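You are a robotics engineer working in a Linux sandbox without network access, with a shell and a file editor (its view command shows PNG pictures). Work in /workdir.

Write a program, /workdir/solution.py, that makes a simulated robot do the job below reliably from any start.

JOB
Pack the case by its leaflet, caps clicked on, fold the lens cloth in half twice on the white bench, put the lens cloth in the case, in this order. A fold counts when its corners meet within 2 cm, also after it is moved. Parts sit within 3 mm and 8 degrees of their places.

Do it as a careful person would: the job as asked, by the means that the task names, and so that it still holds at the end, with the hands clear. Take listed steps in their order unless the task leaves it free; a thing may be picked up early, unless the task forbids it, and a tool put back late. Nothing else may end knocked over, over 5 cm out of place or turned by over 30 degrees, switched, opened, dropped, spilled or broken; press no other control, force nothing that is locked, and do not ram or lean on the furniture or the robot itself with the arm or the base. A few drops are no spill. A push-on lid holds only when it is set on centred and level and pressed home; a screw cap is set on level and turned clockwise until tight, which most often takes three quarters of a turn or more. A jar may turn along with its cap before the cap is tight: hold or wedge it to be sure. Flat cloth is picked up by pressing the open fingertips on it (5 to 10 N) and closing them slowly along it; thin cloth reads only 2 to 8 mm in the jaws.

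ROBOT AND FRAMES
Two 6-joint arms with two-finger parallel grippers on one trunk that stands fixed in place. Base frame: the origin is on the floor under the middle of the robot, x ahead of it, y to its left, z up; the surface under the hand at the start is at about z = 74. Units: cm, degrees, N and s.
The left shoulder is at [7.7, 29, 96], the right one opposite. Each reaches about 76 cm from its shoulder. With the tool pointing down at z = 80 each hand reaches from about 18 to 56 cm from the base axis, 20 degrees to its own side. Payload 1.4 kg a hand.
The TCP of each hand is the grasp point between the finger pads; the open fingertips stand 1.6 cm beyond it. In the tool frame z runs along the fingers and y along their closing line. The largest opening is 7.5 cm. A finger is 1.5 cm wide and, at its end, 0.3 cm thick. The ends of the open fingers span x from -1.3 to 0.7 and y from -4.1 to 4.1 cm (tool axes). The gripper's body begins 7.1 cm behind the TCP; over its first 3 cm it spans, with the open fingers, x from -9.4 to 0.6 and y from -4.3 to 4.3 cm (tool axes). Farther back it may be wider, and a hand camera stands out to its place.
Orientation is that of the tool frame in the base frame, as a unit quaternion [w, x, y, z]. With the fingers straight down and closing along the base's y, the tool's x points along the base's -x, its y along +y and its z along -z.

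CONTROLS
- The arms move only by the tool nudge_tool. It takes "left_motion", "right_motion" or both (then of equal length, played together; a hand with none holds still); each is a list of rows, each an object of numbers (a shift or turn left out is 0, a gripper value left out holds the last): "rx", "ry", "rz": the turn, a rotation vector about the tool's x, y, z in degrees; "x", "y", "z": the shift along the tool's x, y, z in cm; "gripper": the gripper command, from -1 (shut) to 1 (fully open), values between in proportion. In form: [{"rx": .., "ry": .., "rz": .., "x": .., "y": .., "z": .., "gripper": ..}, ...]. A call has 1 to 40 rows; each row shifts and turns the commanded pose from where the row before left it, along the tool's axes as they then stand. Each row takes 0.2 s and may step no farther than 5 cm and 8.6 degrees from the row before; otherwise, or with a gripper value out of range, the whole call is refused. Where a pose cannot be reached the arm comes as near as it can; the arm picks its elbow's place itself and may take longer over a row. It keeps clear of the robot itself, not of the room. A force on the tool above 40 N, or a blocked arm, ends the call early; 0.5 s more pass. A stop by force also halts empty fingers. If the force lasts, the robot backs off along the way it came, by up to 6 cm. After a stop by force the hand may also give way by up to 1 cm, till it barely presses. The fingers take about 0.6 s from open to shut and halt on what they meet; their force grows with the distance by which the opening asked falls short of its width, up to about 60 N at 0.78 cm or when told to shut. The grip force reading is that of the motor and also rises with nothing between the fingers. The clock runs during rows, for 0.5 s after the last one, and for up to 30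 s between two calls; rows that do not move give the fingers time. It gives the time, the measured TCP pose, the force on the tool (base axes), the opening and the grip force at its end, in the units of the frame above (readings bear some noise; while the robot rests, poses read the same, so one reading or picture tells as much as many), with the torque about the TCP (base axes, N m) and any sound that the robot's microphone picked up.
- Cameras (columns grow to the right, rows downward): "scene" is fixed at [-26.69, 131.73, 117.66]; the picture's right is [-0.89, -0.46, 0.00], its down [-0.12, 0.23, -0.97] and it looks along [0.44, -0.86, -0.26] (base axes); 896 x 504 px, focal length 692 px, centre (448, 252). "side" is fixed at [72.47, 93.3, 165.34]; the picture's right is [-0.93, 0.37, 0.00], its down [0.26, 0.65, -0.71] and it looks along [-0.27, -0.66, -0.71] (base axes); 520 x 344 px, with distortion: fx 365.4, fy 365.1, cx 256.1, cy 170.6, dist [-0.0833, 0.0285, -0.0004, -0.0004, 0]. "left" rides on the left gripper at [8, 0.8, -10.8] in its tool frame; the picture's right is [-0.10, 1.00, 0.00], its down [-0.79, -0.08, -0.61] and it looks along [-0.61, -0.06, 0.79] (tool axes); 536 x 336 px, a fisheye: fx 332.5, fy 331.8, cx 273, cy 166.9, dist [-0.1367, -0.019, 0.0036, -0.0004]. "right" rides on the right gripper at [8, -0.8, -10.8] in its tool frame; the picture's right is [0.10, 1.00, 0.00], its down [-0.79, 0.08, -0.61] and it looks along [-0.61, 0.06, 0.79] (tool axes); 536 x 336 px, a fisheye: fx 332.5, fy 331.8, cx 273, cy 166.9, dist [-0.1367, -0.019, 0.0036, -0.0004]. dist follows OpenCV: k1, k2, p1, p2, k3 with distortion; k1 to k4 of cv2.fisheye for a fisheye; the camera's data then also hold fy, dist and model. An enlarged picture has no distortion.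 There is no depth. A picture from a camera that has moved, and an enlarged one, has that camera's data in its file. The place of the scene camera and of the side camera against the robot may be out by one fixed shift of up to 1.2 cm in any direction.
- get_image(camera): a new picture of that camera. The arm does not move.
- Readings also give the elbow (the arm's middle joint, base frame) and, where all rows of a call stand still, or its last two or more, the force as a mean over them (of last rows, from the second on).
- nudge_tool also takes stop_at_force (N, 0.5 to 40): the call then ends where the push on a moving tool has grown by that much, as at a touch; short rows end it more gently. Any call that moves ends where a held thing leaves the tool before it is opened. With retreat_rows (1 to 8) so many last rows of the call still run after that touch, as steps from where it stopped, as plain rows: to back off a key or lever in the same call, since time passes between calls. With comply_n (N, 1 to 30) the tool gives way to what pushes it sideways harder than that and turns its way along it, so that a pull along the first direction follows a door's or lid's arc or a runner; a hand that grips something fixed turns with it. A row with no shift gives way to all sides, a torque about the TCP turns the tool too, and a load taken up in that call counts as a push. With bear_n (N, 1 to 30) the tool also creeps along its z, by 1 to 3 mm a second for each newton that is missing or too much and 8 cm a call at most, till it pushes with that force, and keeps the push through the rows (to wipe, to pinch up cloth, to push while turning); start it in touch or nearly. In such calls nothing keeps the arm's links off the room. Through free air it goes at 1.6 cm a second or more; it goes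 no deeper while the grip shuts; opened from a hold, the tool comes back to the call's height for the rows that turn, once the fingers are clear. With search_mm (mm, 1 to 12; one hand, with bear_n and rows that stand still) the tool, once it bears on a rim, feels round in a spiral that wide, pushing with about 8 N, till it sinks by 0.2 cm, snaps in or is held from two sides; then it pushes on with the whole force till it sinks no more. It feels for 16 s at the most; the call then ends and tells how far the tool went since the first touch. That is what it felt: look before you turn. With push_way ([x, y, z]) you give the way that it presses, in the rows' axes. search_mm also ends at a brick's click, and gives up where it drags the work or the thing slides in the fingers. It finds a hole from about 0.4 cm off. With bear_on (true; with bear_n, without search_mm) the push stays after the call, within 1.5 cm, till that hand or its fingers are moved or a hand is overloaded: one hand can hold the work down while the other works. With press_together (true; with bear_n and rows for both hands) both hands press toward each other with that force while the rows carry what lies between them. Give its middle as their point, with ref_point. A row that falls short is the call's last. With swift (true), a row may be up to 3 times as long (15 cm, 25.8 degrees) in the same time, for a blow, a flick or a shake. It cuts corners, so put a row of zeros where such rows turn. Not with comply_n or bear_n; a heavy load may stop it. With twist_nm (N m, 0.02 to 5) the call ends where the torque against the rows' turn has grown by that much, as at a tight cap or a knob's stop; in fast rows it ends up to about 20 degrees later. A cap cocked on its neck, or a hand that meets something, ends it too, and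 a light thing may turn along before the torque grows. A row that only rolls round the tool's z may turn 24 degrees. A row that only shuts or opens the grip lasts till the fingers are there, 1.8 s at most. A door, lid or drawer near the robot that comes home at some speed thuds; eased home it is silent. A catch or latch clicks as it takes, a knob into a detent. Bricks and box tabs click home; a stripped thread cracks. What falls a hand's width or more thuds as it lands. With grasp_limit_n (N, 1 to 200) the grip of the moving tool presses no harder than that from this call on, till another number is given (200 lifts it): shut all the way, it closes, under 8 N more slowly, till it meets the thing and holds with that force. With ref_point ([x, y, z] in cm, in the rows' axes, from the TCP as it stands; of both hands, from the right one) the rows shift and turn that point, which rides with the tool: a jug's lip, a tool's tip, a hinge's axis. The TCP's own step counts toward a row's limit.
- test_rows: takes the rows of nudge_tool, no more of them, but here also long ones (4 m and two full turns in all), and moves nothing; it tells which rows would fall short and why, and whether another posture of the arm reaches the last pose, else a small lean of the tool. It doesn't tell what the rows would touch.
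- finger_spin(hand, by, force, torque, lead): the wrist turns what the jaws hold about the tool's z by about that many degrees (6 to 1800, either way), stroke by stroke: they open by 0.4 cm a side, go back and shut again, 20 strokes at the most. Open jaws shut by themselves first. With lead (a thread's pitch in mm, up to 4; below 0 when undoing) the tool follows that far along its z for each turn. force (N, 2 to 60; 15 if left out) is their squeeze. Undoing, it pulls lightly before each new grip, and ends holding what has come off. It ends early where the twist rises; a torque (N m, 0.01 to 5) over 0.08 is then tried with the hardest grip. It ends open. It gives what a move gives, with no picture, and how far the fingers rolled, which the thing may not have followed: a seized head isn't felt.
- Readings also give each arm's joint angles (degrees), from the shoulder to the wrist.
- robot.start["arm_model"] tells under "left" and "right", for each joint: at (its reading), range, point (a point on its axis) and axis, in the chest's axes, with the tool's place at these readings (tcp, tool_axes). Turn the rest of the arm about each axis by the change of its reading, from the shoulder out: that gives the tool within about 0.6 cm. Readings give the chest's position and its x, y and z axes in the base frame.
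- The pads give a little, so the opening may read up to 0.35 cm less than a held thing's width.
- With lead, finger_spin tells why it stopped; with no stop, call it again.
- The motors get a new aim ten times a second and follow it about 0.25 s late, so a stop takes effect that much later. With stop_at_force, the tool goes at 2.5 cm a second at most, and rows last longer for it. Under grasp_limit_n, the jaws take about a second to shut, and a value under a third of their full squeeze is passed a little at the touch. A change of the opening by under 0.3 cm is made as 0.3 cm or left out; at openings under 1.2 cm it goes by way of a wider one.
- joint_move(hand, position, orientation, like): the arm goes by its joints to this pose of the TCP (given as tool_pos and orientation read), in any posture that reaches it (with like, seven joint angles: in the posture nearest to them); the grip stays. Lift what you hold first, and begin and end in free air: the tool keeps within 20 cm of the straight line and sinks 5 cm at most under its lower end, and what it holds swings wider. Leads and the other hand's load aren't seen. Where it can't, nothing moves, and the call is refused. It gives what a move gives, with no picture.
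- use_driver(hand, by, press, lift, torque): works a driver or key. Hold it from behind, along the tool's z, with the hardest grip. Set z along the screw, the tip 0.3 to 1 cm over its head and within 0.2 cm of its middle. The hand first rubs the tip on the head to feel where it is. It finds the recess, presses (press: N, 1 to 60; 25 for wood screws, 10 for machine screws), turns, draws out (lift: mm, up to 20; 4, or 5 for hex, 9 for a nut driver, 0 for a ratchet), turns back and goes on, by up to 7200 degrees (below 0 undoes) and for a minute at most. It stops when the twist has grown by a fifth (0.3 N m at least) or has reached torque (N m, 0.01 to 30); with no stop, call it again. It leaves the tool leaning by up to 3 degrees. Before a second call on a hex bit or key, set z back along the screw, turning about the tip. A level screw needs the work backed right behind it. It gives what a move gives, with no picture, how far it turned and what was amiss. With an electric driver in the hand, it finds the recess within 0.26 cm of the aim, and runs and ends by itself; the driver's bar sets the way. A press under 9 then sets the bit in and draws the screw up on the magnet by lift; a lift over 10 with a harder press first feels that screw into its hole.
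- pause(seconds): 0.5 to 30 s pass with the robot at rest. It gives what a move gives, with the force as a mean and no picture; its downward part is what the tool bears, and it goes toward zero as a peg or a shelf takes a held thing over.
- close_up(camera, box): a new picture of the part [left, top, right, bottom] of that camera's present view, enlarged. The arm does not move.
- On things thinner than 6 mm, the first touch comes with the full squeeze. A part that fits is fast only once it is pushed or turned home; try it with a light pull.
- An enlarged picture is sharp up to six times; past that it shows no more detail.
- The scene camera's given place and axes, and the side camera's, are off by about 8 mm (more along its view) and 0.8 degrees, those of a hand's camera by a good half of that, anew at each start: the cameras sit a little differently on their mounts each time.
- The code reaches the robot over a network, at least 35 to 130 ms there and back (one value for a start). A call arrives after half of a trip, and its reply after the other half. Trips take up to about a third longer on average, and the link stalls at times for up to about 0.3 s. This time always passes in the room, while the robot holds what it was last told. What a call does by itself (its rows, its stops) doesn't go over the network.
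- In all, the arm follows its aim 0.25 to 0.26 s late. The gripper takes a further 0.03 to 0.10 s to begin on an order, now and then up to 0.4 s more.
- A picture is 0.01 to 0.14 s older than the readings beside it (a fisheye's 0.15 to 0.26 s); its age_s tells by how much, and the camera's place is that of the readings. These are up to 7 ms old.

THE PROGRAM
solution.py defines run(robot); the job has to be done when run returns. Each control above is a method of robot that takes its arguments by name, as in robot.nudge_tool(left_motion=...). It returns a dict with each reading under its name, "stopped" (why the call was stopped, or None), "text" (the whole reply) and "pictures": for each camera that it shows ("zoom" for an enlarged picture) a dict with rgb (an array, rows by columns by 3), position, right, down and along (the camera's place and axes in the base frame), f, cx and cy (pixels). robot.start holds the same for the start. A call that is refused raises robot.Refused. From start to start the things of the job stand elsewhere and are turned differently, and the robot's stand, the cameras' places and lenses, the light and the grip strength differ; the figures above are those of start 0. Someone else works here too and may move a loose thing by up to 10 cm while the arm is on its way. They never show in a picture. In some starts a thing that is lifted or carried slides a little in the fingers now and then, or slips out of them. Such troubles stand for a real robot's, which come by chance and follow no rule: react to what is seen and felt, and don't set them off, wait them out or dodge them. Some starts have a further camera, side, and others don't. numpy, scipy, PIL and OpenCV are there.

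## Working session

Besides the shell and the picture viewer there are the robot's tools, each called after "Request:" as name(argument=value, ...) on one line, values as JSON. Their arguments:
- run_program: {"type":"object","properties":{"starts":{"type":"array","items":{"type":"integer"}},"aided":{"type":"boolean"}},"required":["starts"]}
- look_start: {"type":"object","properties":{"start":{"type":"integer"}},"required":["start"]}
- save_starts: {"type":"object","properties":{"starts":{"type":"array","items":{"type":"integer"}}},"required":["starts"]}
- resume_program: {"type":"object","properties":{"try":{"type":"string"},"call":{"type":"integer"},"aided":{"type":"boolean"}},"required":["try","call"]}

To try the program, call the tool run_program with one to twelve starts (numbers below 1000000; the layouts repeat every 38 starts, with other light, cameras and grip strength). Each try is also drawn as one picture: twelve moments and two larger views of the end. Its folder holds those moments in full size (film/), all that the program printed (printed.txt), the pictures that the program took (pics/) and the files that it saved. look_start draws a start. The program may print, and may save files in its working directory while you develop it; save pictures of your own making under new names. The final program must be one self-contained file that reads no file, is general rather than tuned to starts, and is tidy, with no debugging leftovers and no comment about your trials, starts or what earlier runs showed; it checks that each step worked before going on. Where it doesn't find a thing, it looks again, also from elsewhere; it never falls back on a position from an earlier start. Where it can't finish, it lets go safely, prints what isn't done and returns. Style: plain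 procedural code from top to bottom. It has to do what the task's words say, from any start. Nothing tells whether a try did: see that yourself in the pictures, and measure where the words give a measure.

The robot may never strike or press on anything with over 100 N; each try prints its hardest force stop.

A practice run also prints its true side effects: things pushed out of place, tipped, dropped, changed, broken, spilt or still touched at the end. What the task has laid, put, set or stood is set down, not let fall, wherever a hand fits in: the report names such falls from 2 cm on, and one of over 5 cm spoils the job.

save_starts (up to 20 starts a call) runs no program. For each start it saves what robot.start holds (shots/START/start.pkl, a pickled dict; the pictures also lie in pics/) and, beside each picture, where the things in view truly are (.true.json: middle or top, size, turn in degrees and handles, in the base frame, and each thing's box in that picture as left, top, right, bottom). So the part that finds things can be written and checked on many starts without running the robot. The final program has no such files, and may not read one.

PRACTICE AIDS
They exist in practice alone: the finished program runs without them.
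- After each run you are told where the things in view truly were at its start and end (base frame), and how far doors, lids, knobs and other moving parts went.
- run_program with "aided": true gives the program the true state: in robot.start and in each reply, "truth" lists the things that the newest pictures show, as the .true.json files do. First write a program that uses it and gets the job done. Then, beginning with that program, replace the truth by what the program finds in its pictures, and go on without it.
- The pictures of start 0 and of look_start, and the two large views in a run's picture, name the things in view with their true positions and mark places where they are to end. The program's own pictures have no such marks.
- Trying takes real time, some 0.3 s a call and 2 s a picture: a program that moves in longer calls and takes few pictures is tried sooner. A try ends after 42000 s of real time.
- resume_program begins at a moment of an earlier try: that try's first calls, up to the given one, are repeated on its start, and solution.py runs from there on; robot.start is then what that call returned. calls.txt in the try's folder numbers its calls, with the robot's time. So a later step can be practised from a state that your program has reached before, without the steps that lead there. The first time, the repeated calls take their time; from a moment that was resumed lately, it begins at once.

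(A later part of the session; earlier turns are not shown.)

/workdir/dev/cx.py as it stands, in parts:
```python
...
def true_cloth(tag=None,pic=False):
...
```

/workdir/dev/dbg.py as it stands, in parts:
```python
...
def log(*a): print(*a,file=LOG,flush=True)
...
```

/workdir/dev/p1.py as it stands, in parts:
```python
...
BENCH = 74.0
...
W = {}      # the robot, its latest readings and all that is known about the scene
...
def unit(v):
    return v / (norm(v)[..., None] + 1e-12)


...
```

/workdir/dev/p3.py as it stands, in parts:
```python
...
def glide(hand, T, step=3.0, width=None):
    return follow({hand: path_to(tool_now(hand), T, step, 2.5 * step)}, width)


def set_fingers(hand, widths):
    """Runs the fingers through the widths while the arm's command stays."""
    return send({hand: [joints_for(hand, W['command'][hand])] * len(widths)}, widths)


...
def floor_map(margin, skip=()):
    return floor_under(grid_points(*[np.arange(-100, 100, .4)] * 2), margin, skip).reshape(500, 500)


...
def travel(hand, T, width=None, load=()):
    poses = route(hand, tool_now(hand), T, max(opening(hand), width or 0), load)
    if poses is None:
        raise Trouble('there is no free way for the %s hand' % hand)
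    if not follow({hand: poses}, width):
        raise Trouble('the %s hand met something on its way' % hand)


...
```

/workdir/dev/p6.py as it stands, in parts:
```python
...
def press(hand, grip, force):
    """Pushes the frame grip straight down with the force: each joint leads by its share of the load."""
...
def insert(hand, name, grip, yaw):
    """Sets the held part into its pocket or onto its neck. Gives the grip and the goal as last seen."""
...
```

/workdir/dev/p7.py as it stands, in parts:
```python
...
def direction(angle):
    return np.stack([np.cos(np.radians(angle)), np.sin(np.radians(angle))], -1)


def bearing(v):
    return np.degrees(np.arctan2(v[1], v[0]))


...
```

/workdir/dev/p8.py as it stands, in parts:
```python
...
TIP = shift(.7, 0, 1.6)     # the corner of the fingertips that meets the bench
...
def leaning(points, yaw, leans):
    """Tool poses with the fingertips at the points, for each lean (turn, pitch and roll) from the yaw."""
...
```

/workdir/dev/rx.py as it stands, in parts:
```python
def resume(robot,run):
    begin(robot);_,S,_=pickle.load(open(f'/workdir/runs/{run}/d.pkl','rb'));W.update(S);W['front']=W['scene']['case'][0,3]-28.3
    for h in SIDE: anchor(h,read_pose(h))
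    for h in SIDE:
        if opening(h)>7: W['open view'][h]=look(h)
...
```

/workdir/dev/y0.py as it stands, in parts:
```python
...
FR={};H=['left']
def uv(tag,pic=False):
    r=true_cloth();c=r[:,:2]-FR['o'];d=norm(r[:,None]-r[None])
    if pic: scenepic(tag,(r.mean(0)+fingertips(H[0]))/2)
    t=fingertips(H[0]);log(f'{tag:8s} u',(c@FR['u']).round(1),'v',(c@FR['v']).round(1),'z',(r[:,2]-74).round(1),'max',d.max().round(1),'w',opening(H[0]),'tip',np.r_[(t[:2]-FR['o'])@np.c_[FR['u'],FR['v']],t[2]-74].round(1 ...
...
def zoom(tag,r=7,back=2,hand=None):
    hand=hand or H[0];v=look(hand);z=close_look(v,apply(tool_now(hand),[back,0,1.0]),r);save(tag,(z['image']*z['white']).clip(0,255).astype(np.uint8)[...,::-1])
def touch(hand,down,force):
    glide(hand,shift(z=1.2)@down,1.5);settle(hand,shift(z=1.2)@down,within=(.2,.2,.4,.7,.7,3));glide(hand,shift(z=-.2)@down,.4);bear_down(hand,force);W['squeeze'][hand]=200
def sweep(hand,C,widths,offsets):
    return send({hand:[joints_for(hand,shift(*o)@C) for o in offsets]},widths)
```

```bash
cd /workdir/dev; cat dbg.py cx.py rx.py y0.py x12.py x14.py last.sh zv.py
```

```text
import pickle,os,time,traceback,inspect,sys
np.set_printoptions(precision=2,suppress=True,linewidth=180)
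LOG=open('log.txt','w');VIEWS=[];CALLS=[]
def log(*a): print(*a,file=LOG,flush=True)
def begin(robot):
    W.update({'robot':robot,'reply':robot.start,'scene':{},'offset':{h:np.zeros(6) for h in SIDE},'drift':{h:np.zeros(3) for h in SIDE},'mount':{h:np.eye(4) for h in SIDE},'command':{},'sag':{h:np.zeros(6) for h in SIDE},'squeeze':{h:200 for h in SIDE},'heard':'','last view':{},'open view':{},'active':None})
def pack_view(v):
    v={k:a for k,a in v.items() if k not in('free','hulls')};v['image']=cv2.imencode('.png',(v['image']*v['white']).round().astype(np.uint8))[1];return v
def who(k=2): return sys._getframe(k).f_code.co_name
_make_view=make_view
def make_view(*a):
    v=_make_view(*a);v['id']=len(VIEWS);v['scene']=dict(W['scene']);v['n']=len(CALLS);VIEWS.append(pack_view(v));CALLS.append(None);return v
_call=call
def call(tool_name,**a):
    r=_call(tool_name,**a);CALLS.append({k:v for k,v in r.items() if k not in('pictures','truth')})
    extra=[l for l in r['text'].split('\n') if l.strip() and not l.startswith(('left_','right_','chest','time_s','left joints allow','right joints allow','stops so far'))]
    if r['stopped'] or extra: log('   !',len(CALLS),r['stopped'],' '.join(extra)[:200])
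    return r
_fit=fit
def fit(views,name,guess,spread,reaches):
    r=_fit(views,name,guess,spread,reaches)
    if who() not in('see_case','align','find_parts'): log(f'   fit v{views[0].get("id")} {name} {r[1]:.2f} {r[2]}',between(guess,r[0]),who(3 if who()=='see_part' else 2))
    return r
_settle=settle
def settle(hand,goal,grip=np.eye(4),*a,**k):
    n=len(CALLS);ok=_settle(hand,goal,grip,*a,**k);log('   settle',ok,len(CALLS)-n,miss_of(hand,goal,grip));return ok
_plan_move=plan_move
def plan_move(name,goal):
    r=_plan_move(name,goal);log(len(CALLS),W['reply']['time_s'],'PLAN',name,r[0],'pitch',heading(r[1])[1].round(),'z',r[1][2,3].round(1),r[2],r[3],'' if r[4] is goal else r[4][:3,3]);return r
_see_held=see_held
def see_held(hand,name,grip,goal_from):
    g,goal=_see_held(hand,name,grip,goal_from);P=tool_now(hand)@g;log('   held-goal',P[:3,3]-goal[:3,3],'tilt',np.degrees(P[:2,2]),np.degrees(goal[:2,2]),who());return g,goal
_rise_over=rise_over
def rise_over(hand,*a):
    r=_rise_over(hand,*a);log('   rise',round(r,2),'w',opening(hand),W['reply'][hand+'_gripper_force']);return r
def dump():
    pickle.dump((VIEWS,{k:W[k] for k in W if k in('scene','offset','mount','drift','cloth','edge')},CALLS),open('d.pkl','wb'))
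import glob
START=int(os.getcwd().split('start')[-1]) if 'start' in os.getcwd() else 0
def save(tag,im): cv2.imwrite(f'z{len(glob.glob("z*.png")):02d}_{tag}.png',im)
def true_cloth(tag=None,pic=False):
    r=W['robot'].get_image(camera='scene');t=[t for t in r.get('truth',[]) if t['name']=='lens cloth']
    if not t: return None
    c=np.array(t[0]['own_corners'])
    if tag: log(tag,c.round(1).tolist(),'open',t[0]['lies_open'],'top',t[0]['top_z'],'gaps',np.array([norm(c[i]-c[i-1]) for i in range(4)]).round(1))
    if pic:
        p=r['pictures']['scene'];e=np.r_[c.mean(0)[:2],79]-p['position'];u=p['cx']+p['f']*(e@p['right'])/(e@p['along']);v=p['cy']+p['f']*(e@p['down'])/(e@p['along']);u=int(np.clip(u,130,766));v=int(np.clip(v,80,424))
        save(tag,W['robot'].close_up(camera='scene',box=[u-130,v-80,u+130,v+80])['pictures']['zoom']['rgb'][...,::-1])
    return c
def shot(tag,hand):
    v=look(hand);save(tag+hand[0],(v['image']*v['white']).clip(0,255).astype(np.uint8)[:,60:480,::-1]);return v
def topdump(tag,views,outline):
    im,seen=top_view(views);im=(im[...,::-1]*190).clip(0,255).astype(np.uint8);c=outline.mean(0);i,j=int((c[0]-10)/CELL),int((c[1]+55)/CELL)
    im=np.pad(im,((90,90),(90,90),(0,0)))[i+20:i+160,j+20:j+160][::-1,::-1];save(tag,cv2.resize(im,None,fx=2,fy=2))
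    R=rectangle(outline);log(tag,'rect',R[0],np.array(R[1:]),len(views))
def spread(tag,pic=False):
    c=true_cloth(None if not pic else tag,pic);d=norm(c[:,None]-c[None]);log('  ',tag,'adj',np.array([d[i,i-1] for i in range(4)]).round(1),'diag',round(d[0,2],1),round(d[1,3],1),'mean',c.mean(0).round(1));return c
def resume(robot,run):
    begin(robot);_,S,_=pickle.load(open(f'/workdir/runs/{run}/d.pkl','rb'));W.update(S);W['front']=W['scene']['case'][0,3]-28.3
    for h in SIDE: anchor(h,read_pose(h))
    for h in SIDE:
        if opening(h)>7: W['open view'][h]=look(h)
def state(tag,hands=SIDE,pic=False):
    true_cloth(tag,pic);log('   tips',*[fingertips(h) for h in hands],*[opening(h) for h in hands],*[np.array(W['reply'][h+'_wrist_force']) for h in hands])
def note(tag): pass
FR={};H=['left']
def uv(tag,pic=False):
    r=true_cloth();c=r[:,:2]-FR['o'];d=norm(r[:,None]-r[None])
    if pic: scenepic(tag,(r.mean(0)+fingertips(H[0]))/2)
    t=fingertips(H[0]);log(f'{tag:8s} u',(c@FR['u']).round(1),'v',(c@FR['v']).round(1),'z',(r[:,2]-74).round(1),'max',d.max().round(1),'w',opening(H[0]),'tip',np.r_[(t[:2]-FR['o'])@np.c_[FR['u'],FR['v']],t[2]-74].round(1));return r
def scenepic(tag,at,cam=None,half=(110,95)):
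    cam=cam or ('side' if 'side' in W['robot'].start.get('pictures',{}) and 0 else 'scene')
    p=W['robot'].get_image(camera=cam)['pictures'][cam];e=at-p['position'];u=p['cx']+p['f']*(e@p['right'])/(e@p['along']);v=p['cy']+p['f']*(e@p['down'])/(e@p['along']);h,w=p['rgb'].shape[:2];a,b=half;u=int(np.clip(u,a,w-a));v=int(np.clip(v,b,h-b))
    save(tag,W['robot'].close_up(camera=cam,box=[u-a,v-b,u+a,v+b])['pictures']['zoom']['rgb'][...,::-1])
def zoom(tag,r=7,back=2,hand=None):
    hand=hand or H[0];v=look(hand);z=close_look(v,apply(tool_now(hand),[back,0,1.0]),r);save(tag,(z['image']*z['white']).clip(0,255).astype(np.uint8)[...,::-1])
def touch(hand,down,force):
    glide(hand,shift(z=1.2)@down,1.5);settle(hand,shift(z=1.2)@down,within=(.2,.2,.4,.7,.7,3));glide(hand,shift(z=-.2)@down,.4);bear_down(hand,force);W['squeeze'][hand]=200
def sweep(hand,C,widths,offsets):
    return send({hand:[joints_for(hand,shift(*o)@C) for o in offsets]},widths)
LAY = np.array([(23, 14.5), (18, 11.2), (11, 9), (5, 5.5), (0, 1.2)])
FR={}
def note(tag):
    if type(tag)==tuple or 'u' not in FR: return
    uv(tag,tag=='there' and not FR.get('re'))
def vary(down): return down
def uv(tag,pic=False):
    r=true_cloth(tag if pic else None,pic);c=r[:,:2]-r[:,:2].mean(0);d=norm(r[:,None]-r[None])
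    log(f'{tag:8s} u',(c@FR['u']).round(1),'v',(c@FR['v']).round(1),'z',(r[:,2]-74).round(1),'max',d.max().round(1),'w',opening('left'));return r
def packet(P,tag):
    o,views=see_cloth('left',P);Q=rectangle(o,P[1]);topdump(tag,views,o)
    return P if os.getcwd().startswith('/tmp/mock') else Q
def shove(hand,start,way,dist):
    yaw=(bearing(way)+90+180)%180-180+(0 if abs(way[0])>.7 else 180*(bearing(way)%180>90) if 0 else 0)
    yaw=min([bearing(way)+90,bearing(way)-90,bearing(way)+270],key=lambda y:abs(y+40))
    pts=np.c_[start+np.outer([0,dist],way),[BENCH]*2]
    lean=STRAIGHT[lean_costs(hand,pts,yaw,STRAIGHT,(0,5,0)).mean(0).argmin()]
    A,B=leaning(pts,yaw,lean)[:,0]
    travel(hand,shift(z=3)@A,0.0);glide(hand,shift(z=.6)@A,1);settle(hand,shift(z=.6)@A,within=(.3,.3,.4,2,2,5));glide(hand,shift(z=-.2)@A,.4);bear_down(hand,1.5)
    z=fingertips(hand)[2]-BENCH
    follow({hand:path_to(tool_now(hand),shift(z=z-.1)@B,.4)});log('   shove',round(z,2),(fingertips(hand)[:2]-start)@way,fingertips(hand)[2]-BENCH)
    glide(hand,shift(*-way*1.0,3)@tool_now(hand),1)
def asym(hand,down,width,force,towards):
    glide(hand,shift(z=.8)@down,1.5);settle(hand,shift(z=.8)@down,within=(.2,.2,.4,.7,.7,3));glide(hand,shift(z=-.2)@down,.4);bear_down(hand,force);W['squeeze'][hand]=200
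    ws=np.r_[np.arange(width,1.2,-.35),0,0];C=W['command'][hand];done=np.r_[0,0,np.minimum((width-np.maximum(ws,.6))/2,9)]
    p0=fingertips(hand)
    send({hand:[joints_for(hand,shift(*towards*k)@C) for k in done]},np.r_[width,width,ws]);log('   moved',(fingertips(hand)-p0)[:2]@towards,'of',done[-1]);press(hand,TIP,0)
def run(robot):
    begin(robot);h='left'
    try:
        d,wd,R=VAR[START]
        log('VAR',d,wd,R);sd=-1 if R==4 else 1
        views=survey();o,whole=cloth_outline(views);W['front']=find_front(views)
        if os.getcwd().startswith('/tmp/mock'):
            for n in ORDER: W['scene'][n]=goal_of(n)
        W['floor']=floor_map(1.5);P=rectangle(o)
        for attempt in range(4):
            o,views=see_cloth('left',P);P=rectangle(o)
            if attempt==3 or not bring_near(P): break
        P=fold_once(P);Q=packet(P,'strip');dump();log('call',len(CALLS))
        middle,line,width,length=Q;c=true_cloth()
        yaw=line if (c[:,:2].mean(0)-middle)@direction(line)<0 else line-180
        if os.getcwd().startswith('/tmp/mock'): yaw=line-180
        FR.update(u=sd*direction(yaw+90),v=-direction(yaw));c=c[:,:2]-middle;log('strip u',(c@FR['u']).round(1),'v',(c@FR['v']).round(1),'yaw',round(yaw))
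        place=middle-(width/2-.5-d)*direction(yaw);end=place-(5 if sd>0 else 8)*FR['u']
        lean=STRAIGHT[one_cost(h,end,yaw,sd,LAY)[0].argmin()];log('lean',lean)
        down=aim(h,place,yaw,lean,wd,((0,width-.5-d),(90,length/2),(-90,length/2)))
        pinch({h:down},wd,10);uv('pinched');carry(h,end,yaw,sd,lean,LAY);uv('laid');unpinch([h],3.5,0);uv('rel')
        P=(middle-5*direction(yaw+90)+4.8*direction(yaw+90),yaw,width,length/2);Q=packet(P,'packet')
        c=true_cloth()[:,:2];u,v=FR['u'],FR['v']
        shove(h,u*((c@u).mean()-2.5)+v*((c@v).max()+1.5),-v,1.5+np.ptp(c@v)+.8);c=uv('push v')[:,:2]
        shove(h,v*((c@v).mean()-2.5)+u*((c@u).max()+1.5),-u,1.5+np.ptp(c@u)+.8);uv('push u')
        FR['re']=1;set_fingers(h,[7.5]*3)
        for k in range(2):
            Q=packet(Q,'before');middle,line,width,length=Q;u=sd*direction(line+90);FR.update(u=u,v=-direction(line));edge=middle-length/2*u-1.0*direction(line)
            lean=STRAIGHT[one_cost(h,edge,line,1,LIFT)[0].argmin()]
            if R<4:
                inset,w={1:(2.9,5),2:(2.3,6),3:(1.0,4)}[R]
                down=aim(h,edge+inset*u,line,lean,w,((-90,inset),))
                if R==1: pinch({h:down},w,10)
                else: asym(h,down,w,8,u)
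            else:
                at=aim(h,edge,line,lean,3,((-90*sd,0),))@TIP;edge=at[:2,3]
                def P_(s,z): return leaning(np.r_[edge+s*u,BENCH+z],line,(0,5,55*sd))[0]@shift(0,1.8*sd,0)
                log('room',joint_room(h,P_(0,0)),P_(0,0)[:3,3]-np.r_[edge,BENCH]);travel(h,P_(-1.5,3),3);glide(h,P_(-1.5,.6),1);settle(h,P_(-1.5,.6),within=(.3,.3,.3,2,2,5));glide(h,P_(-1.5,-.2),.4);press(h,TIP,2)
                follow({h:path_to(tool_now(h),P_(3.5,-.2),.4)});W['squeeze'][h]=200;set_fingers(h,[2,1.2,0,0]);press(h,TIP,0)
                glide(h,leaning(np.r_[edge+4*u,BENCH+6],line,lean)[0],1)
            uv('regrasp',k==0)
            if opening(h)<.08: break
            carry(h,edge+2.5*u,line,sd,lean,LAY);uv('laid')
            unpinch([h],*((5,5) if R<3 else (3.5,0)));uv('rel')
        packet(Q,'end')
    except Exception: log(traceback.format_exc());print('FAILED',traceback.format_exc()[-100:])
    dump()
VAR={0:(3,6,4),5:(3,6,1),11:(3,7,2),4:(4.5,6,3),14:(4.5,7,4),8:(3,6,2),23:(2,6,4),43:(2,7,1),49:(4.5,6,2),52:(3,7,3),46:(2,6,3),61:(3,7,4),80:(4.5,7,1)}
def edge_pinch(h,down,u,width,force,lead,show):
    touch(h,down,force);C=W['command'][h]
    if show: zoom('touch');uv('touch')
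    for a,b in ((width,4),(4,2.5),(2.5,1.3)):
        ws=np.arange(a,b-.01,-.3);sweep(h,C,ws,[u*((width-w)/2+lead) for w in ws])
        if show: zoom(str(b));uv(str(b))
    sweep(h,C,[0,0],[u*((width-.6)/2+lead)]*2);press(h,TIP,0);zoom('shut');uv('shut')
def edge_unpinch(h,u,width,force,lead):
    bear_down(h,force);C=W['command'][h];ws=np.r_[np.arange(1.3,width,.3),width];sweep(h,C,ws,[-u*(w/2+lead) for w in ws]);press(h,TIP,0);uv('open');glide(h,shift(z=5)@tool_now(h),1);zoom('rel',9);uv('rel')
def run(robot):
    resume(robot,'033_start4');h='left';W['floor']=floor_map(1.5);W['active']=h
    try:
        c=true_cloth()[:,:2];u=unit(c[0]+c[3]-c[1]-c[2]);yaw=bearing(u)-90;f=direction(yaw);FR.update(u=u,v=-f,o=c[1:3].mean(0));uv('strip');o=FR['o']
        at=lambda s,z,t=5.0,pitch=10: leaning(np.r_[o+s*u+t*f,BENCH+z],yaw,(0,pitch,0))[0]
        travel(h,at(1.8,5),6);edge_pinch(h,at(1.8,0),u,6,6,.7,True)
        B=(fingertips(h)[:2]-o)@u
        glide(h,at(8,12),1.5);glide(h,at(5,24.5),1.5);uv('up',True)
        for s,z in ((9,22.5),(19,18),(24,10)): glide(h,at(s,z),1.2)
        uv('turn',True);glide(h,at(19,8),1.2);r=uv('back',True);zoom('back',14)
        m=r[[0,3],:2].mean(0)-o;s,t=m@u+4.8,m@f+5.0
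        glide(h,at(s+1.5,4,t),1);r=uv('near');m=r[[0,3],:2].mean(0)-o;s,t=m@u+4.8,m@f+5.0
        glide(h,at(s,1.2,t),.6);settle(h,at(s,1.2,t),within=(.2,.2,.4,1,1,3));uv('laid');zoom('laid',9);glide(h,at(s,0,t),.4)
        edge_unpinch(h,u,6,4,.5);scenepic('rel',fingertips(h)+[0,5,-3],half=(80,60))
    except Exception: log(traceback.format_exc());print('FAILED',traceback.format_exc()[-100:])
#!/bin/bash
cd /workdir; r=$(ls runs | tail -1); grep -v -e '   fit' -e settle runs/$r/log.txt | cut -c1-200; python3 dev/zv.py ${1:-220} $r
"""python3 dev/zv.py H pattern... : rows of z*.png, one or more per run"""
import sys,glob,cv2,numpy as np
H=int(sys.argv[1]);rows=[]
for pat in sys.argv[2:]:
    run,_,sel=pat.partition(':');fs=sorted(glob.glob(f'/workdir/runs/{run}/z*.png'));fs=[fs[int(i)] for i in sel.split(',')] if sel else fs
    rows.append([])
    for f in fs:
        im=cv2.imread(f);im=cv2.resize(im,None,fx=H/im.shape[0],fy=H/im.shape[0],interpolation=cv2.INTER_AREA)
        cv2.putText(im,f.split('/')[-1][:-4],(3,12),0,.45,(0,0,255),1)
        if sum(i.shape[1] for i in rows[-1])+im.shape[1]>1900: rows.append([])
        rows[-1].append(im)
w=max(sum(i.shape[1] for i in r) for r in rows if r)
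cv2.imwrite('/workdir/v/a.png',np.vstack([np.pad(np.hstack(r),((0,0),(0,w-sum(i.shape[1] for i in r)),(0,0))) for r in rows if r]))
```

```bash
cd /workdir; for r in runs/033_*; do echo $r; grep -E '^(VAR|strip u|pinched|up |there|laid|rel )' $r/log.txt | head -7 | cut -c1-150; done
```

```text
runs/033_start11
VAR 3 7 2
strip u [ 13.3 -14.8 -14.7  13.4] v [7.1 5.4 6.1 6. ] yaw -19
pinched  u [  9.6 -10.2 -10.8  11.4] v [ 1.3 -0.5 -0.2 -0.6] z [0.1 0.2 0.1 0.1] max 22.2 w 0.22
up       u [ 1.4 -0.6 -1.1  0.3] v [ 0.6 -0.4  0.9 -1.2] z [4.2 4.7 4.8 2.4] max 3.5 w 0.22
there [[42.4, 32.6, 78.4], [42.7, 29.6, 78.9], [41.4, 29.7, 79.0], [43.7, 30.7, 76.6]] open 0.11 top 91.4 gaps [2.9 3.1 1.3 3.5]
there    u [ 1.8 -0.9 -1.3  0.4] v [ 0.8 -0.5  0.8 -1.1] z [4.4 4.9 5.  2.6] max 3.5 w 0.22
laid     u [-0.2 -1.3 -0.8  2.2] v [ 2.  -3.1  1.3 -0.1] z [0.1 0.  0.1 0.1] max 5.2 w 0.22
runs/033_start14
VAR 4.5 7 4
strip u [-14.2  13.9  13.8 -14.3] v [6.7 6.1 5.7 5.7] yaw -2
pinched  u [ -8.1   9.2   9.8 -10.9] v [ 1.4 -0.1 -0.6 -0.7] z [0.1 0.1 0.1 0.1] max 20.7 w 0.24
up       u [-2.8  1.2  1.2  0.3] v [ 0.7  0.3 -0.  -1. ] z [5.3 4.8 4.  3.3] max 4.2 w 0.24
there [[39.5, 9.6, 79.6], [40.2, 5.9, 78.8], [40.3, 6.3, 78.3], [41.3, 8.1, 77.6]] open 0.08 top 91.3 gaps [3.1 3.8 0.6 2.2]
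there    u [-2.1  1.6  1.2 -0.7] v [ 0.9  0.1 -0.  -1. ] z [5.6 4.8 4.3 3.6] max 3.8 w 0.24
laid     u [-2.   0.3  0.6  1. ] v [ 1.5 -0.1 -0.1 -1.3] z [0.1 0.2 0.1 0.1] max 4.1 w 0.24
runs/033_start23
VAR 2 6 4
strip u [-14.8  13.2  13.6 -14.5] v [6.2 5.6 5.1 4.6] yaw -1
pinched  u [-10.8   9.2  12.7 -11.1] v [ 1.   0.9 -1.1 -0.7] z [0.1 0.1 0.1 0.1] max 23.8 w 0.25
up       u [-1.6  0.5  1.2 -0.1] v [ 0.6  1.1 -0.9 -0.8] z [3.9 4.9 1.1 3.6] max 4.3 w 0.25
there [[38.5, 6.6, 77.8], [38.4, 3.8, 78.8], [39.8, 2.3, 76.4], [39.8, 4.9, 77.6]] open 0.15 top 91.2 gaps [2.1 3.  3.2 2.9]
there    u [-2.2  0.6  2.1 -0.5] v [ 0.7  0.7 -0.7 -0.7] z [3.8 4.8 2.4 3.6] max 4.7 w 0.25
laid     u [-1.9 -1.1  2.9  0.1] v [ 1.3  0.6 -0.9 -1.1] z [0.1 0.1 0.3 0.1] max 5.3 w 0.25
runs/033_start4
VAR 4.5 6 3
strip u [ 14.5 -13.6 -13.9  14.3] v [6.1 5.3 5.3 5.1] yaw -2
pinched  u [ 10.5  -9.2 -12.3  11. ] v [ 0.7  0.5 -0.7 -0.6] z [0.2 0.1 0.1 0.1] max 23.3 w 0.2
up       u [ 1.1 -1.  -0.4  0.3] v [ 0.9 -0.  -1.2  0.3] z [3.7 3.9 0.8 3.6] max 3.9 w 0.2
there [[34.6, 38.3, 77.7], [35.5, 36.0, 77.9], [36.8, 36.6, 74.8], [35.1, 37.1, 77.6]] open 0.09 top 91.4 gaps [1.3 2.5 3.4 3.3]
there    u [ 1.3 -1.  -0.3  0.1] v [ 1.  -0.  -1.3  0.4] z [3.7 3.9 0.8 3.6] max 4.0 w 0.2
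laid     u [-0.8 -1.2  2.6 -0.6] v [ 1.3 -0.1 -1.6  0.4] z [0.2 0.1 0.1 0.1] max 4.5 w 0.2
runs/033_start43
VAR 2 7 1
strip u [ 13.6 -14.6 -14.4  13.8] v [6.4 5.9 6.  5.6] yaw -3
pinched  u [  9.8 -10.3 -10.5  10.9] v [ 0.4  0.3  0.  -0.8] z [0.2 0.1 0.1 0.1] max 21.4 w 0.24
up       u [ 0.6 -0.3 -0.4  0.1] v [ 1.3 -0.9 -0.5  0.2] z [3.9 3.6 3.3 0.8] max 3.3 w 0.24
there [[36.2, 39.5, 77.6], [37.8, 38.9, 77.6], [37.5, 39.1, 77.3], [37.2, 40.5, 74.8]] open 0.12 top 90.9 gaps [3.1 1.7 0.5 2.9]
there    u [-0.1 -0.6 -0.4  1. ] v [ 1.  -0.7 -0.3  0. ] z [3.6 3.6 3.3 0.8] max 3.3 w 0.23
laid     u [-2.2 -0.1 -0.3  2.6] v [ 2.2 -2.4 -0.3  0.5] z [0.1 0.  0.1 0.1] max 5.1 w 0.24
runs/033_start46
VAR 2 6 3
strip u [ 14.  -14.2 -14.1  14. ] v [6.7 6.2 6.2 5.9] yaw 1
pinched  u [ 11.1 -10.5 -11.9  11.4] v [ 0.8  0.4 -0.4 -0.8] z [0.1 0.1 0.1 0.1] max 23.3 w 0.27
up       u [ 1.  -3.5 -0.5  3. ] v [ 1.1 -1.   1.8 -1.9] z [4.7 3.7 2.5 3.5] max 6.6 w 0.27
there [[33.1, 43.7, 78.8], [34.9, 39.4, 77.8], [32.2, 43.2, 76.6], [36.1, 45.6, 77.5]] open 0.13 top 90.3 gaps [3.8 4.8 4.8 4.7]
there    u [ 0.7 -3.6  0.2  2.6] v [ 1.  -0.8  1.9 -2.1] z [4.8 3.8 2.6 3.5] max 6.3 w 0.27
laid     u [-0.4 -1.7  0.8  1.2] v [ 0.6  0.5  1.4 -2.6] z [0.2 0.1 0.1 0.2] max 4.2 w 0.27
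runs/033_start49
VAR 4.5 6 2
strip u [ 13.5 -14.7 -14.8  13.4] v [7.2 6.9 6.7 6.4] yaw -18
pinched  u [ 10.7  -9.4 -12.3  11.1] v [ 0.5  0.6 -0.6 -0.5] z [0.2 0.1 0.1 0.1] max 23.4 w 0.21
up       u [ 1.1 -0.9 -0.3  0. ] v [ 0.8  0.1 -1.2  0.3] z [3.5 3.8 0.7 3.5] max 3.7 w 0.21
there [[43.6, 31.4, 77.6], [43.8, 29.6, 77.9], [45.3, 30.1, 74.8], [44.0, 30.6, 77.5]] open 0.1 top 91.3 gaps [0.9 1.8 3.5 3. ]
there    u [ 0.8 -0.9  0.   0.1] v [ 0.8  0.1 -1.2  0.2] z [3.6 3.9 0.8 3.5] max 3.5 w 0.21
laid     u [-0.6 -1.3  2.4 -0.5] v [ 1.1 -0.1 -1.3  0.3] z [0.1 0.1 0.1 0.1] max 3.8 w 0.21
runs/033_start5
VAR 3 6 1
strip u [ 14.  -12.9 -13.1  13.8] v [6.2 5.2 4.9 5.4] yaw -1
pinched  u [ 10.3  -9.3 -11.6  10.5] v [ 0.3  1.1 -0.8 -0.7] z [0.2 0.1 1.8 0.1] max 22.2 w 0.22
up       u [ 2.6 -4.   0.1  1.3] v [-0.1 -0.4  2.  -1.5] z [4.1 6.1 4.5 3.6] max 6.9 w 0.22
there [[33.2, 39.2, 77.7], [33.8, 33.7, 78.5], [30.5, 36.8, 78.3], [34.2, 36.8, 77.3]] open 0.13 top 90.9 gaps [2.6 5.6 4.5 3.8]
there    u [ 2.6 -2.9  0.1  0.2] v [-0.2 -0.9  2.4 -1.3] z [3.7 4.5 4.3 3.3] max 5.6 w 0.22
laid     u [ 0.4 -1.3 -0.   1. ] v [ 0.1 -0.5  1.8 -1.3] z [0.2 0.1 0.1 0.2] max 3.3 w 0.22
runs/033_start52
VAR 3 7 3
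strip u [ 13.9 -14.2 -14.2  13.9] v [6.7 5.3 6.4 5.5] yaw 1
pinched  u [  9.8 -10.2 -10.7  11.2] v [ 0.4  0.2  0.9 -1.4] z [0.1 0.2 0.1 0.1] max 22.1 w 0.23
up       u [ 2.7 -3.6  0.7  0.1] v [ 0.1 -0.2  1.3 -1.2] z [4.4 5.5 5.  2.2] max 6.4 w 0.2
there [[34.5, 44.8, 78.5], [34.4, 38.9, 79.5], [33.3, 42.6, 79.0], [35.7, 41.6, 76.2]] open 0.11 top 91.6 gaps [4.1 6.  3.9 3.8]
there    u [ 2.8 -3.1  0.6 -0.4] v [-0.1  0.1  1.2 -1.2] z [4.5 5.5 5.  2.2] max 6.0 w 0.2
laid     u [-0.4 -1.6 -0.4  2.5] v [ 1.  -0.2  0.3 -1. ] z [0.1 0.1 0.  0.2] max 4.2 w 0.2
runs/033_start8
VAR 3 6 2
strip u [ 14.6 -13.6 -14.   14.2] v [5.7 6.2 5.8 5.1] yaw 1
pinched  u [ 10.6  -8.8 -12.6  10.7] v [ 0.2  1.1 -0.5 -0.8] z [0.2 0.1 0.1 0.1] max 23.3 w 0.24
up       u [ 1.3 -1.6  0.   0.3] v [ 1.3 -0.1 -1.1 -0.2] z [4.1 4.5 1.1 3.7] max 4.0 w 0.24
there [[34.5, 43.9, 77.8], [35.7, 41.8, 78.1], [36.8, 43.9, 74.7], [35.7, 43.7, 77.4]] open 0.11 top 91.2 gaps [1.3 2.4 4.1 2.9]
there    u [ 0.6 -1.5  0.6  0.4] v [ 1.2  0.  -1.1 -0. ] z [3.8 4.1 0.7 3.4] max 4.1 w 0.24
laid     u [-0.7 -1.4  2.6 -0.5] v [ 1.2 -0.5 -0.9  0.2] z [0.1 0.1 0.1 0.1] max 4.0 w 0.24
```

View /workdir/v/b.png

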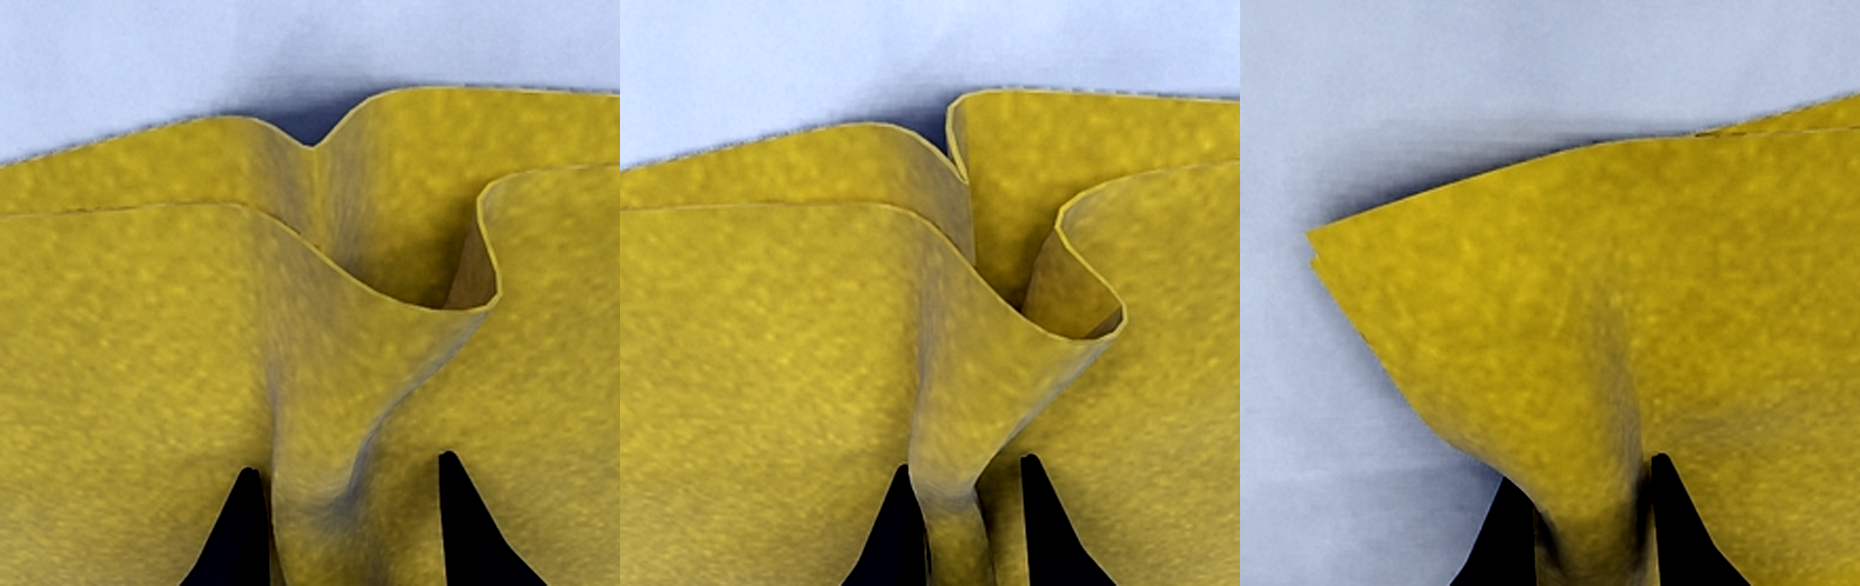

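```bash
cd /workdir/dev; grep -h "top" ../runs/033_start4/log.txt ../runs/033_start8/log.txt | cut -c1-200 | head -5; cat > x15.py <<'E'
def edge_pinch(h,down,u,width,force,lead,show=False):
    touch(h,down,force);C=W['command'][h]
    ws=np.r_[np.arange(width,1.29,-.3),0,0];sweep(h,C,ws,[u*((width-max(w,.6))/2+lead) for w in ws]);press(h,TIP,0);zoom('shut',9);uv('shut')
def run(robot):
    resume(robot,'033_start4');h='left';W['floor']=floor_map(1.5);W['active']=h
    try:
        c=true_cloth('strip')[:,:2];u=unit(c[1]+c[2]-c[0]-c[3]);yaw=bearing(u)+90;f=direction(yaw);FR.update(u=u,v=f,o=c[[0,3]].mean(0));uv('strip');o=FR['o'];log('yaw',yaw)
        at=lambda s,z,roll=0,t=6.0,pitch=10: leaning(np.r_[o+s*u+t*f,BENCH+z],yaw,(0,pitch,roll))[0]
        log(at(0,0,30)[:3,2],u)
        travel(h,at(1.8,5),6);edge_pinch(h,at(1.8,0),u,6,6,.7)
        for s,z,r in ((6.5,4,5),(10,7.5,15),(14,8.5,25),(18,7.5,35),(21.5,4.5,45)):
            glide(h,at(s,z,r),1.0);uv(f'{s}',s in(14,21.5))
            if s==14: zoom('top',14)
        glide(h,at(23.3,1.5,45),.8);uv('laid',True);zoom('laid',12)
        set_fingers(h,[1.3,2,2.5,3]);uv('open');zoom('open',12)
        glide(h,at(27,5,45),.8);uv('away',True);travel(h,at(20,10,0),7.5);zoom('end',16,6);true_cloth('end')
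    except Exception: log(traceback.format_exc());print('FAILED',traceback.format_exc()[-100:])
E
./mk.sh p1.py p2.py p3.py p4.py p5.py p6.py p7.py p8.py dbg.py cx.py rx.py y0.py x15.py; python3 - <<'E'
import sys;sys.path.insert(0,'/workdir')
from solution import *
print(leaning(np.zeros(3),0,(0,10,30))[0][:3,2])
E
```

```text
   ! 78 stopped in row 13 (left hand): the held thing left the tool; the commanded pose is now the measured one stopped in row 13 (left hand): the held thing left the tool; the commanded pose is now t
there [[34.6, 38.3, 77.7], [35.5, 36.0, 77.9], [36.8, 36.6, 74.8], [35.1, 37.1, 77.6]] open 0.09 top 91.4 gaps [1.3 2.5 3.4 3.3]
regrasp [[31.6, 21.9, 74.1], [33.5, 22.7, 74.1], [35.0, 26.2, 74.1], [32.9, 22.8, 74.1]] open 0.26 top 76.8 gaps [1.6 2.1 3.8 4. ]
   ! 90 stopped in row 13 (left hand): the held thing left the tool; the commanded pose is now the measured one stopped in row 13 (left hand): the held thing left the tool; the commanded pose is now t
there [[34.5, 43.9, 77.8], [35.7, 41.8, 78.1], [36.8, 43.9, 74.7], [35.7, 43.7, 77.4]] open 0.11 top 91.2 gaps [1.3 2.4 4.1 2.9]
[ 0.17  0.49 -0.85]
```

Request:
resume_program(try="033_start4", call=71, aided=true)

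```text
start 4: the program ran to its end; ended at 200 s after 45 calls; force stops 0; side effects: none; picture: runs/036_start4/film.png
truly, at the start (base frame, cm): polish tin middle [31.2, -34.3, 75.6], turned -82.0 degrees; eye loupe middle [37.9, -22.4, 75.8], turned -93.0 degrees; lens brush middle [37.7, -28.2, 77.8], turned 51.0 degrees; dust blower middle [34.0, -43.2, 78.6], turned 106.0 degrees; swab tube middle [38.0, -8.8, 77.5], turned -84.0 degrees; lens cleaner middle [29.7, -26.4, 78.1], turned -116.0 degrees; cleaner cap middle [36.3, -3.0, 75.3], turned 171.0 degrees; swab cap middle [28.4, -4.0, 74.7], turned -64.0 degrees; polish cap middle [29.4, -19.3, 74.6], turned -78.0 degrees; lens cloth middle [47.6, 25.7, 74.0], its own corners [[33.2, 40.5, 74.1], [32.8, 12.4, 74.1], [61.1, 11.4, 74.1], [61.6, 39.5, 74.1]], 100% lying open; white bench top [59.0, -1.5, 74.0], turned -90.0 degrees; case top [53.0, -25.9, 74.5], turned -90.0 degrees; blue case middle [53.0, -19.5, 75.2], turned -90.0 degrees
truly, at the end (base frame, cm): polish tin middle [31.2, -34.3, 75.6], turned -82.0 degrees; eye loupe middle [37.9, -22.4, 75.8], turned -93.0 degrees; lens brush middle [37.7, -28.2, 77.8], turned 51.0 degrees; dust blower middle [34.0, -43.2, 78.6], turned 106.0 degrees; swab tube middle [38.0, -8.8, 77.5], turned -84.0 degrees; lens cleaner middle [29.7, -26.4, 78.1], turned -116.0 degrees; cleaner cap middle [36.3, -3.0, 75.3], turned 171.0 degrees; swab cap middle [28.4, -4.0, 74.7], turned -64.0 degrees; polish cap middle [29.4, -19.3, 74.6], turned -78.0 degrees; lens cloth middle [41.3, 14.6, 74.7], its own corners [[38.9, 17.2, 74.4], [34.5, 7.5, 74.1], [34.8, 6.6, 74.1], [35.1, 20.9, 74.2]], 30% lying open; white bench top [59.0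, -1.5, 74.0], turned -90.0 degrees; case top [53.0, -25.9, 74.5], turned -90.0 degrees; blue case middle [53.0, -19.5, 75.2], turned -90.0 degrees; leaflet middle [78.7, -11.6, 87.3], turned -82.0 degrees
FAILED  is no free way for the %s hand' % hand)
<run_path>.Trouble: there is no free way for the left hand
```

```bash
cd /workdir; dev/last.sh 300
```

```text
strip [[35.1, 34.8, 74.2], [34.7, 6.6, 74.1], [34.7, 6.3, 74.1], [36.1, 34.5, 74.1]] open 0.53 top 75.4 gaps [ 1.  28.2  0.3 28.2]
strip    u [-0.1 28.1 28.4  0.1] v [-0.5 -0.   0.   0.5] z [0.2 0.1 0.1 0.1] max 28.5 w 7.48 tip [ 8.5  9.1 16.6]
yaw -1.8279682443049978
[ 0.19  0.49 -0.85] [-0.03 -1.  ]
shut     u [ 0.1 27.4 28.1  0.4] v [ 2.6 -0.2  0.1  0.9] z [0.1 0.1 0.1 0.2] max 28.1 w 0.2 tip [ 4.5  6.  -0.2]
6.5      u [ 1.6 27.3 28.1  0.1] v [ 4.6 -0.2  0.1  0.7] z [0.2 0.1 0.1 0.2] max 27.9 w 0.16 tip [6.6 5.7 3.8]
10       u [ 4.5 27.2 28.1  0.1] v [ 4.7 -0.2  0.1  1.2] z [4.5 0.1 0.1 0.7] max 28.0 w 0.16 tip [10.   5.9  7.3]
14       u [11.  27.2 28.1 10.8] v [ 5.9 -0.2  0.1 -0.6] z [2.9 0.1 0.1 0.1] max 18.3 w 0.16 tip [14.   5.8  8.3]
18       u [14.9 27.2 28.1 13.8] v [ 6.  -0.2  0.1 -0.8] z [1.9 0.1 0.1 0.1] max 14.6 w 0.16 tip [18.   5.9  7.2]
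21.5     u [16.3 27.2 28.1 13.8] v [ 5.1 -0.2  0.1 -0.8] z [1.2 0.1 0.1 0.1] max 14.3 w 0.16 tip [21.6  5.9  4.2]
laid     u [17.4 27.2 28.1 13.8] v [ 4.5 -0.2  0.1 -0.2] z [0.3 0.1 0.1 0.2] max 14.3 w 0.16 tip [23.3  6.   1.3]
open     u [17.4 27.2 28.1 13.8] v [ 4.1 -0.2  0.1 -0.2] z [0.4 0.1 0.1 0.2] max 14.3 w 2.96 tip [23.   6.1  1.5]
away     u [17.3 27.2 28.1 13.8] v [ 3.9 -0.2  0.1 -0.1] z [0.4 0.1 0.1 0.2] max 14.3 w 2.96 tip [30.3  9.7  1.1]
Traceback (most recent call last):
  File "solution.py", line 1710, in run
    glide(h,at(27,5,45),.8);uv('away',True);travel(h,at(20,10,0),7.5);zoom('end',16,6);true_cloth('end')
                                            ~~~~~~^^^^^^^^^^^^^^^^^^^
  File "solution.py", line 681, in travel
    raise Trouble('there is no free way for the %s hand' % hand)
<run_path>.Trouble: there is no free way for the left hand
```

View /workdir/v/a.png

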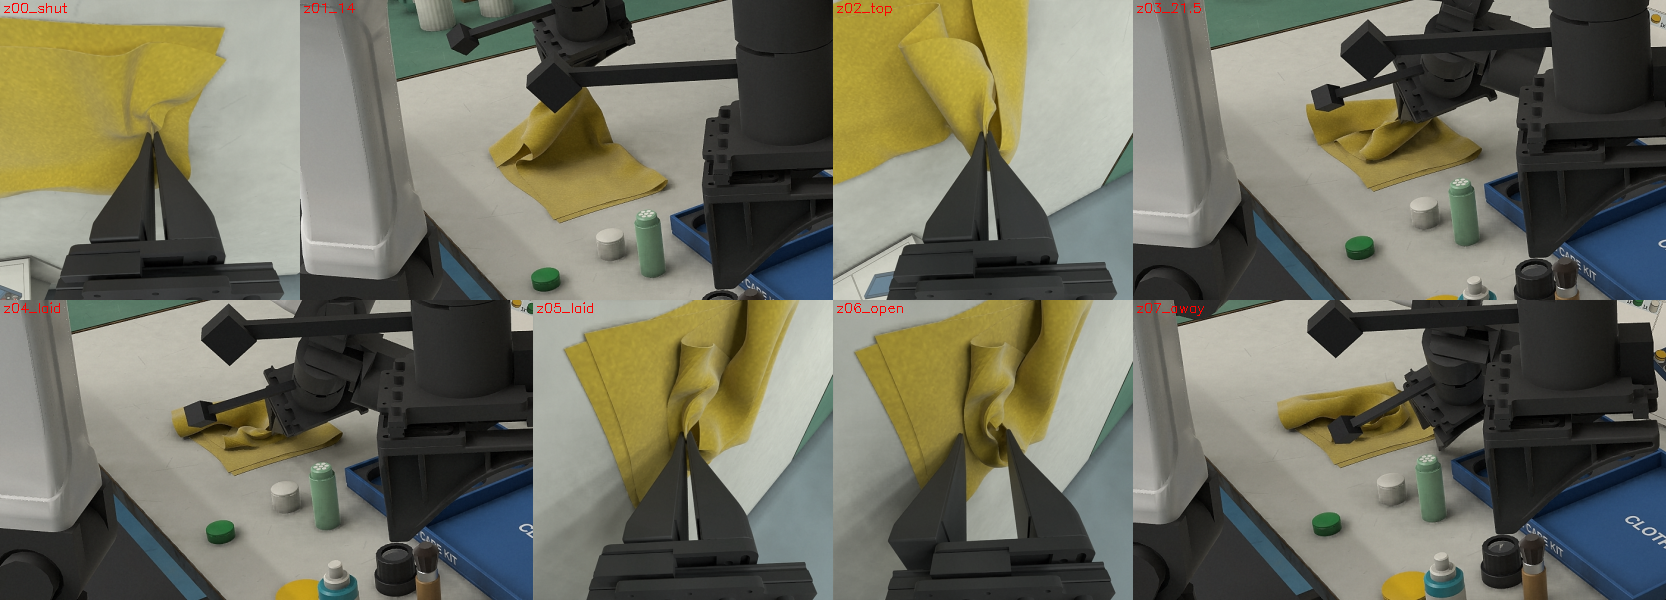

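```bash
cd /workdir; grep -v -e '   fit' -e settle runs/026_start23/log.txt | cut -c1-220 | head -40; sed -n 84,100p runs/026_start23/calls.txt | cut -c1-150; ls runs/026_start23; sed -n '/^def press/,/^def /p' dev/p6.py; sed -n '/^def use/,/^def /p;/^def look/,/^def /p;/^def close_look/,/^def /p' dev/p4.py
```

```text
front -28.33958614345709
look rect [50.28 27.64] [74.9  28.3  28.02] 4
cost 0.5151214572397917
   offsets left [0.15 0.39 0.17]
   offsets right [  nan  0.14 -0.02]
pinched [[42.7, 45.4, 74.1], [35.0, 18.3, 74.1], [58.8, 10.8, 74.1], [66.3, 37.9, 74.1]] open 0.92 top 75.5 gaps [24.8 28.2 25.  28.1]
   tips [53.47 40.23 73.54] [46.73 15.52 74.19] 0.19 0.17
2 [[51.7, 41.0, 77.3], [49.1, 13.1, 76.5], [51.4, 12.5, 76.5], [52.4, 40.1, 77.7]] open 0.14 top 91.0 gaps [ 1.2 28.   2.4 27.6]
   tips [49.72 38.67 89.07] [49.57 13.49 89.1 ] 0.19 0.17
5 [[43.9, 40.7, 74.1], [44.2, 12.5, 74.1], [44.5, 11.5, 74.2], [44.8, 39.7, 74.1]] open 0.51 top 77.0 gaps [ 1.3 28.2  1.  28.2]
   tips [31.43 38.58 75.15] [31.84 13.32 75.62] 0.19 0.17
open [[44.0, 40.7, 74.1], [44.2, 12.5, 74.1], [44.6, 11.6, 74.1], [44.8, 39.7, 74.1]] open 0.56 top 75.5 gaps [ 1.3 28.2  1.  28.1]
   tips [28.52 38.7  81.16] [28.65 13.48 81.31] 1.97 1.97
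look rect [37.05 25.62] [180.72  13.96  28.17] 2
cost inf
slide to [44.83 18.  ] 90
look rect [44.97 17.85] [95.38 14.18 28.39] 3
cost 0.35017681222509167
   offsets left [ nan 0.34 0.91]
   offsets right [  nan  0.31 -0.7 ]
pinched [[60.7, 14.8, 74.1], [33.6, 11.0, 74.1], [34.0, 10.0, 74.2], [58.6, 12.7, 74.1]] open 0.48 top 77.7 gaps [ 3.  27.4  1.1 24.7]
   tips [43.93 23.66 73.49] [45.97 12.35 74.41] 0.17 0.17
2 [[50.1, 21.4, 74.1], [45.0, 27.3, 74.1], [49.9, 12.7, 77.1], [50.1, 11.6, 77.5]] open 0.13 top 91.2 gaps [10.4  7.8 15.7  1.2]
   tips [49.83 23.54 89.21] [49.76 12.51 89.54] 0.17 0.17
5 [[49.6, 23.6, 74.1], [40.9, 30.0, 74.1], [43.6, 12.3, 74.1], [44.2, 11.0, 74.1]] open 0.35 top 77.1 gaps [13.7 10.8 17.9  1.4]
   tips [31.27 23.48 75.11] [31.56 12.3  75.15] 0.17 0.17
open [[49.6, 23.6, 74.1], [40.9, 30.0, 74.1], [43.6, 12.3, 74.1], [44.2, 10.9, 74.1]] open 0.37 top 76.8 gaps [13.8 10.8 17.9  1.5]
   tips [28.83 23.69 80.92] [28.54 12.15 80.73] 1.97 1.97
end rect [38.62 21.71] [92.29 21.87 18.47] 3
end [[49.6, 23.6, 74.1], [40.9, 30.0, 74.1], [43.6, 12.3, 74.1], [44.2, 10.9, 74.1]] open 0.37 top 76.8 gaps [13.8 10.8 17.9  1.5]
84 168.4 s joint_move
85 169.6 s nudge_tool
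86 174.6 s nudge_tool
87 174.7 s get_image
88 179.2 s nudge_tool
89 179.3 s get_image
90 188.1 s nudge_tool
91 188.2 s get_image
92 192.3 s nudge_tool
93 193.3 s nudge_tool
94 193.4 s get_image
95 200.2 s nudge_tool
96 201.2 s nudge_tool
97 201.3 s get_image
98 203.0 s nudge_tool
99 204.2 s nudge_tool
100 205.7 s nudge_tool
calls.txt
d.pkl
film
film.png
log.txt
pics
printed.txt
solution.py
z00_look.png
z01_pinchedr.png
z02_2.png
z03_2r.png
z04_openr.png
z05_look.png
z06_look.png
z07_pinchedr.png
z08_2.png
z09_2r.png
z10_openr.png
z11_end.png
def press(hand, grip, force):
    """Pushes the frame grip straight down with the force: each joint leads by its share of the load."""
    now = tool_now(hand)
    lever = np.degrees(jacobian(hand, joints_for(hand, now), shift(*(now @ grip)[:3, 3]))[2]) / 100
    lead = -force * lever / STIFFNESS
    start, end = joints_for(hand, W['command'][hand]), read_joints(hand) + W['sag'][hand] + lead + SLACK * np.tanh(lead)
    return send({hand: [start + (end - start) * k for k in (.34, .67, 1, 1)]})


def insert(hand, name, grip, yaw):
def look(hand):
    view = make_view(hand, W['robot'].get_image(camera=hand)['pictures'][hand])
    W['last view'][hand] = view
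    return view


def close_look(view, middle, radius):
def close_look(view, middle, radius):
    """An enlarged picture of a ball around the middle, taken from where the view was taken."""
    h, w = view['image'].shape[:2]
    half = min(view['f'][0] * radius / norm(middle - view['camera'][:3, 3]), h / 2 - 1)
    u, v = np.clip(project(view, middle), half, [w - half, h - half])
    box = [int(u - half), int(v - half), int(u + half), int(v + half)]
    return make_view(view['hand'], W['robot'].close_up(camera=view['hand'], box=box)['pictures']['zoom'], view['white'])


def usable(view, pixels):
def use(hand):
    """Gets the other hand out of the way."""
    if W['active'] not in (None, hand):
        park(W['active'])
    W['active'] = hand


def survey():
```

```bash
cd /workdir; python3 dev/zv.py 260 026_start23
```

```text
(no output)
```

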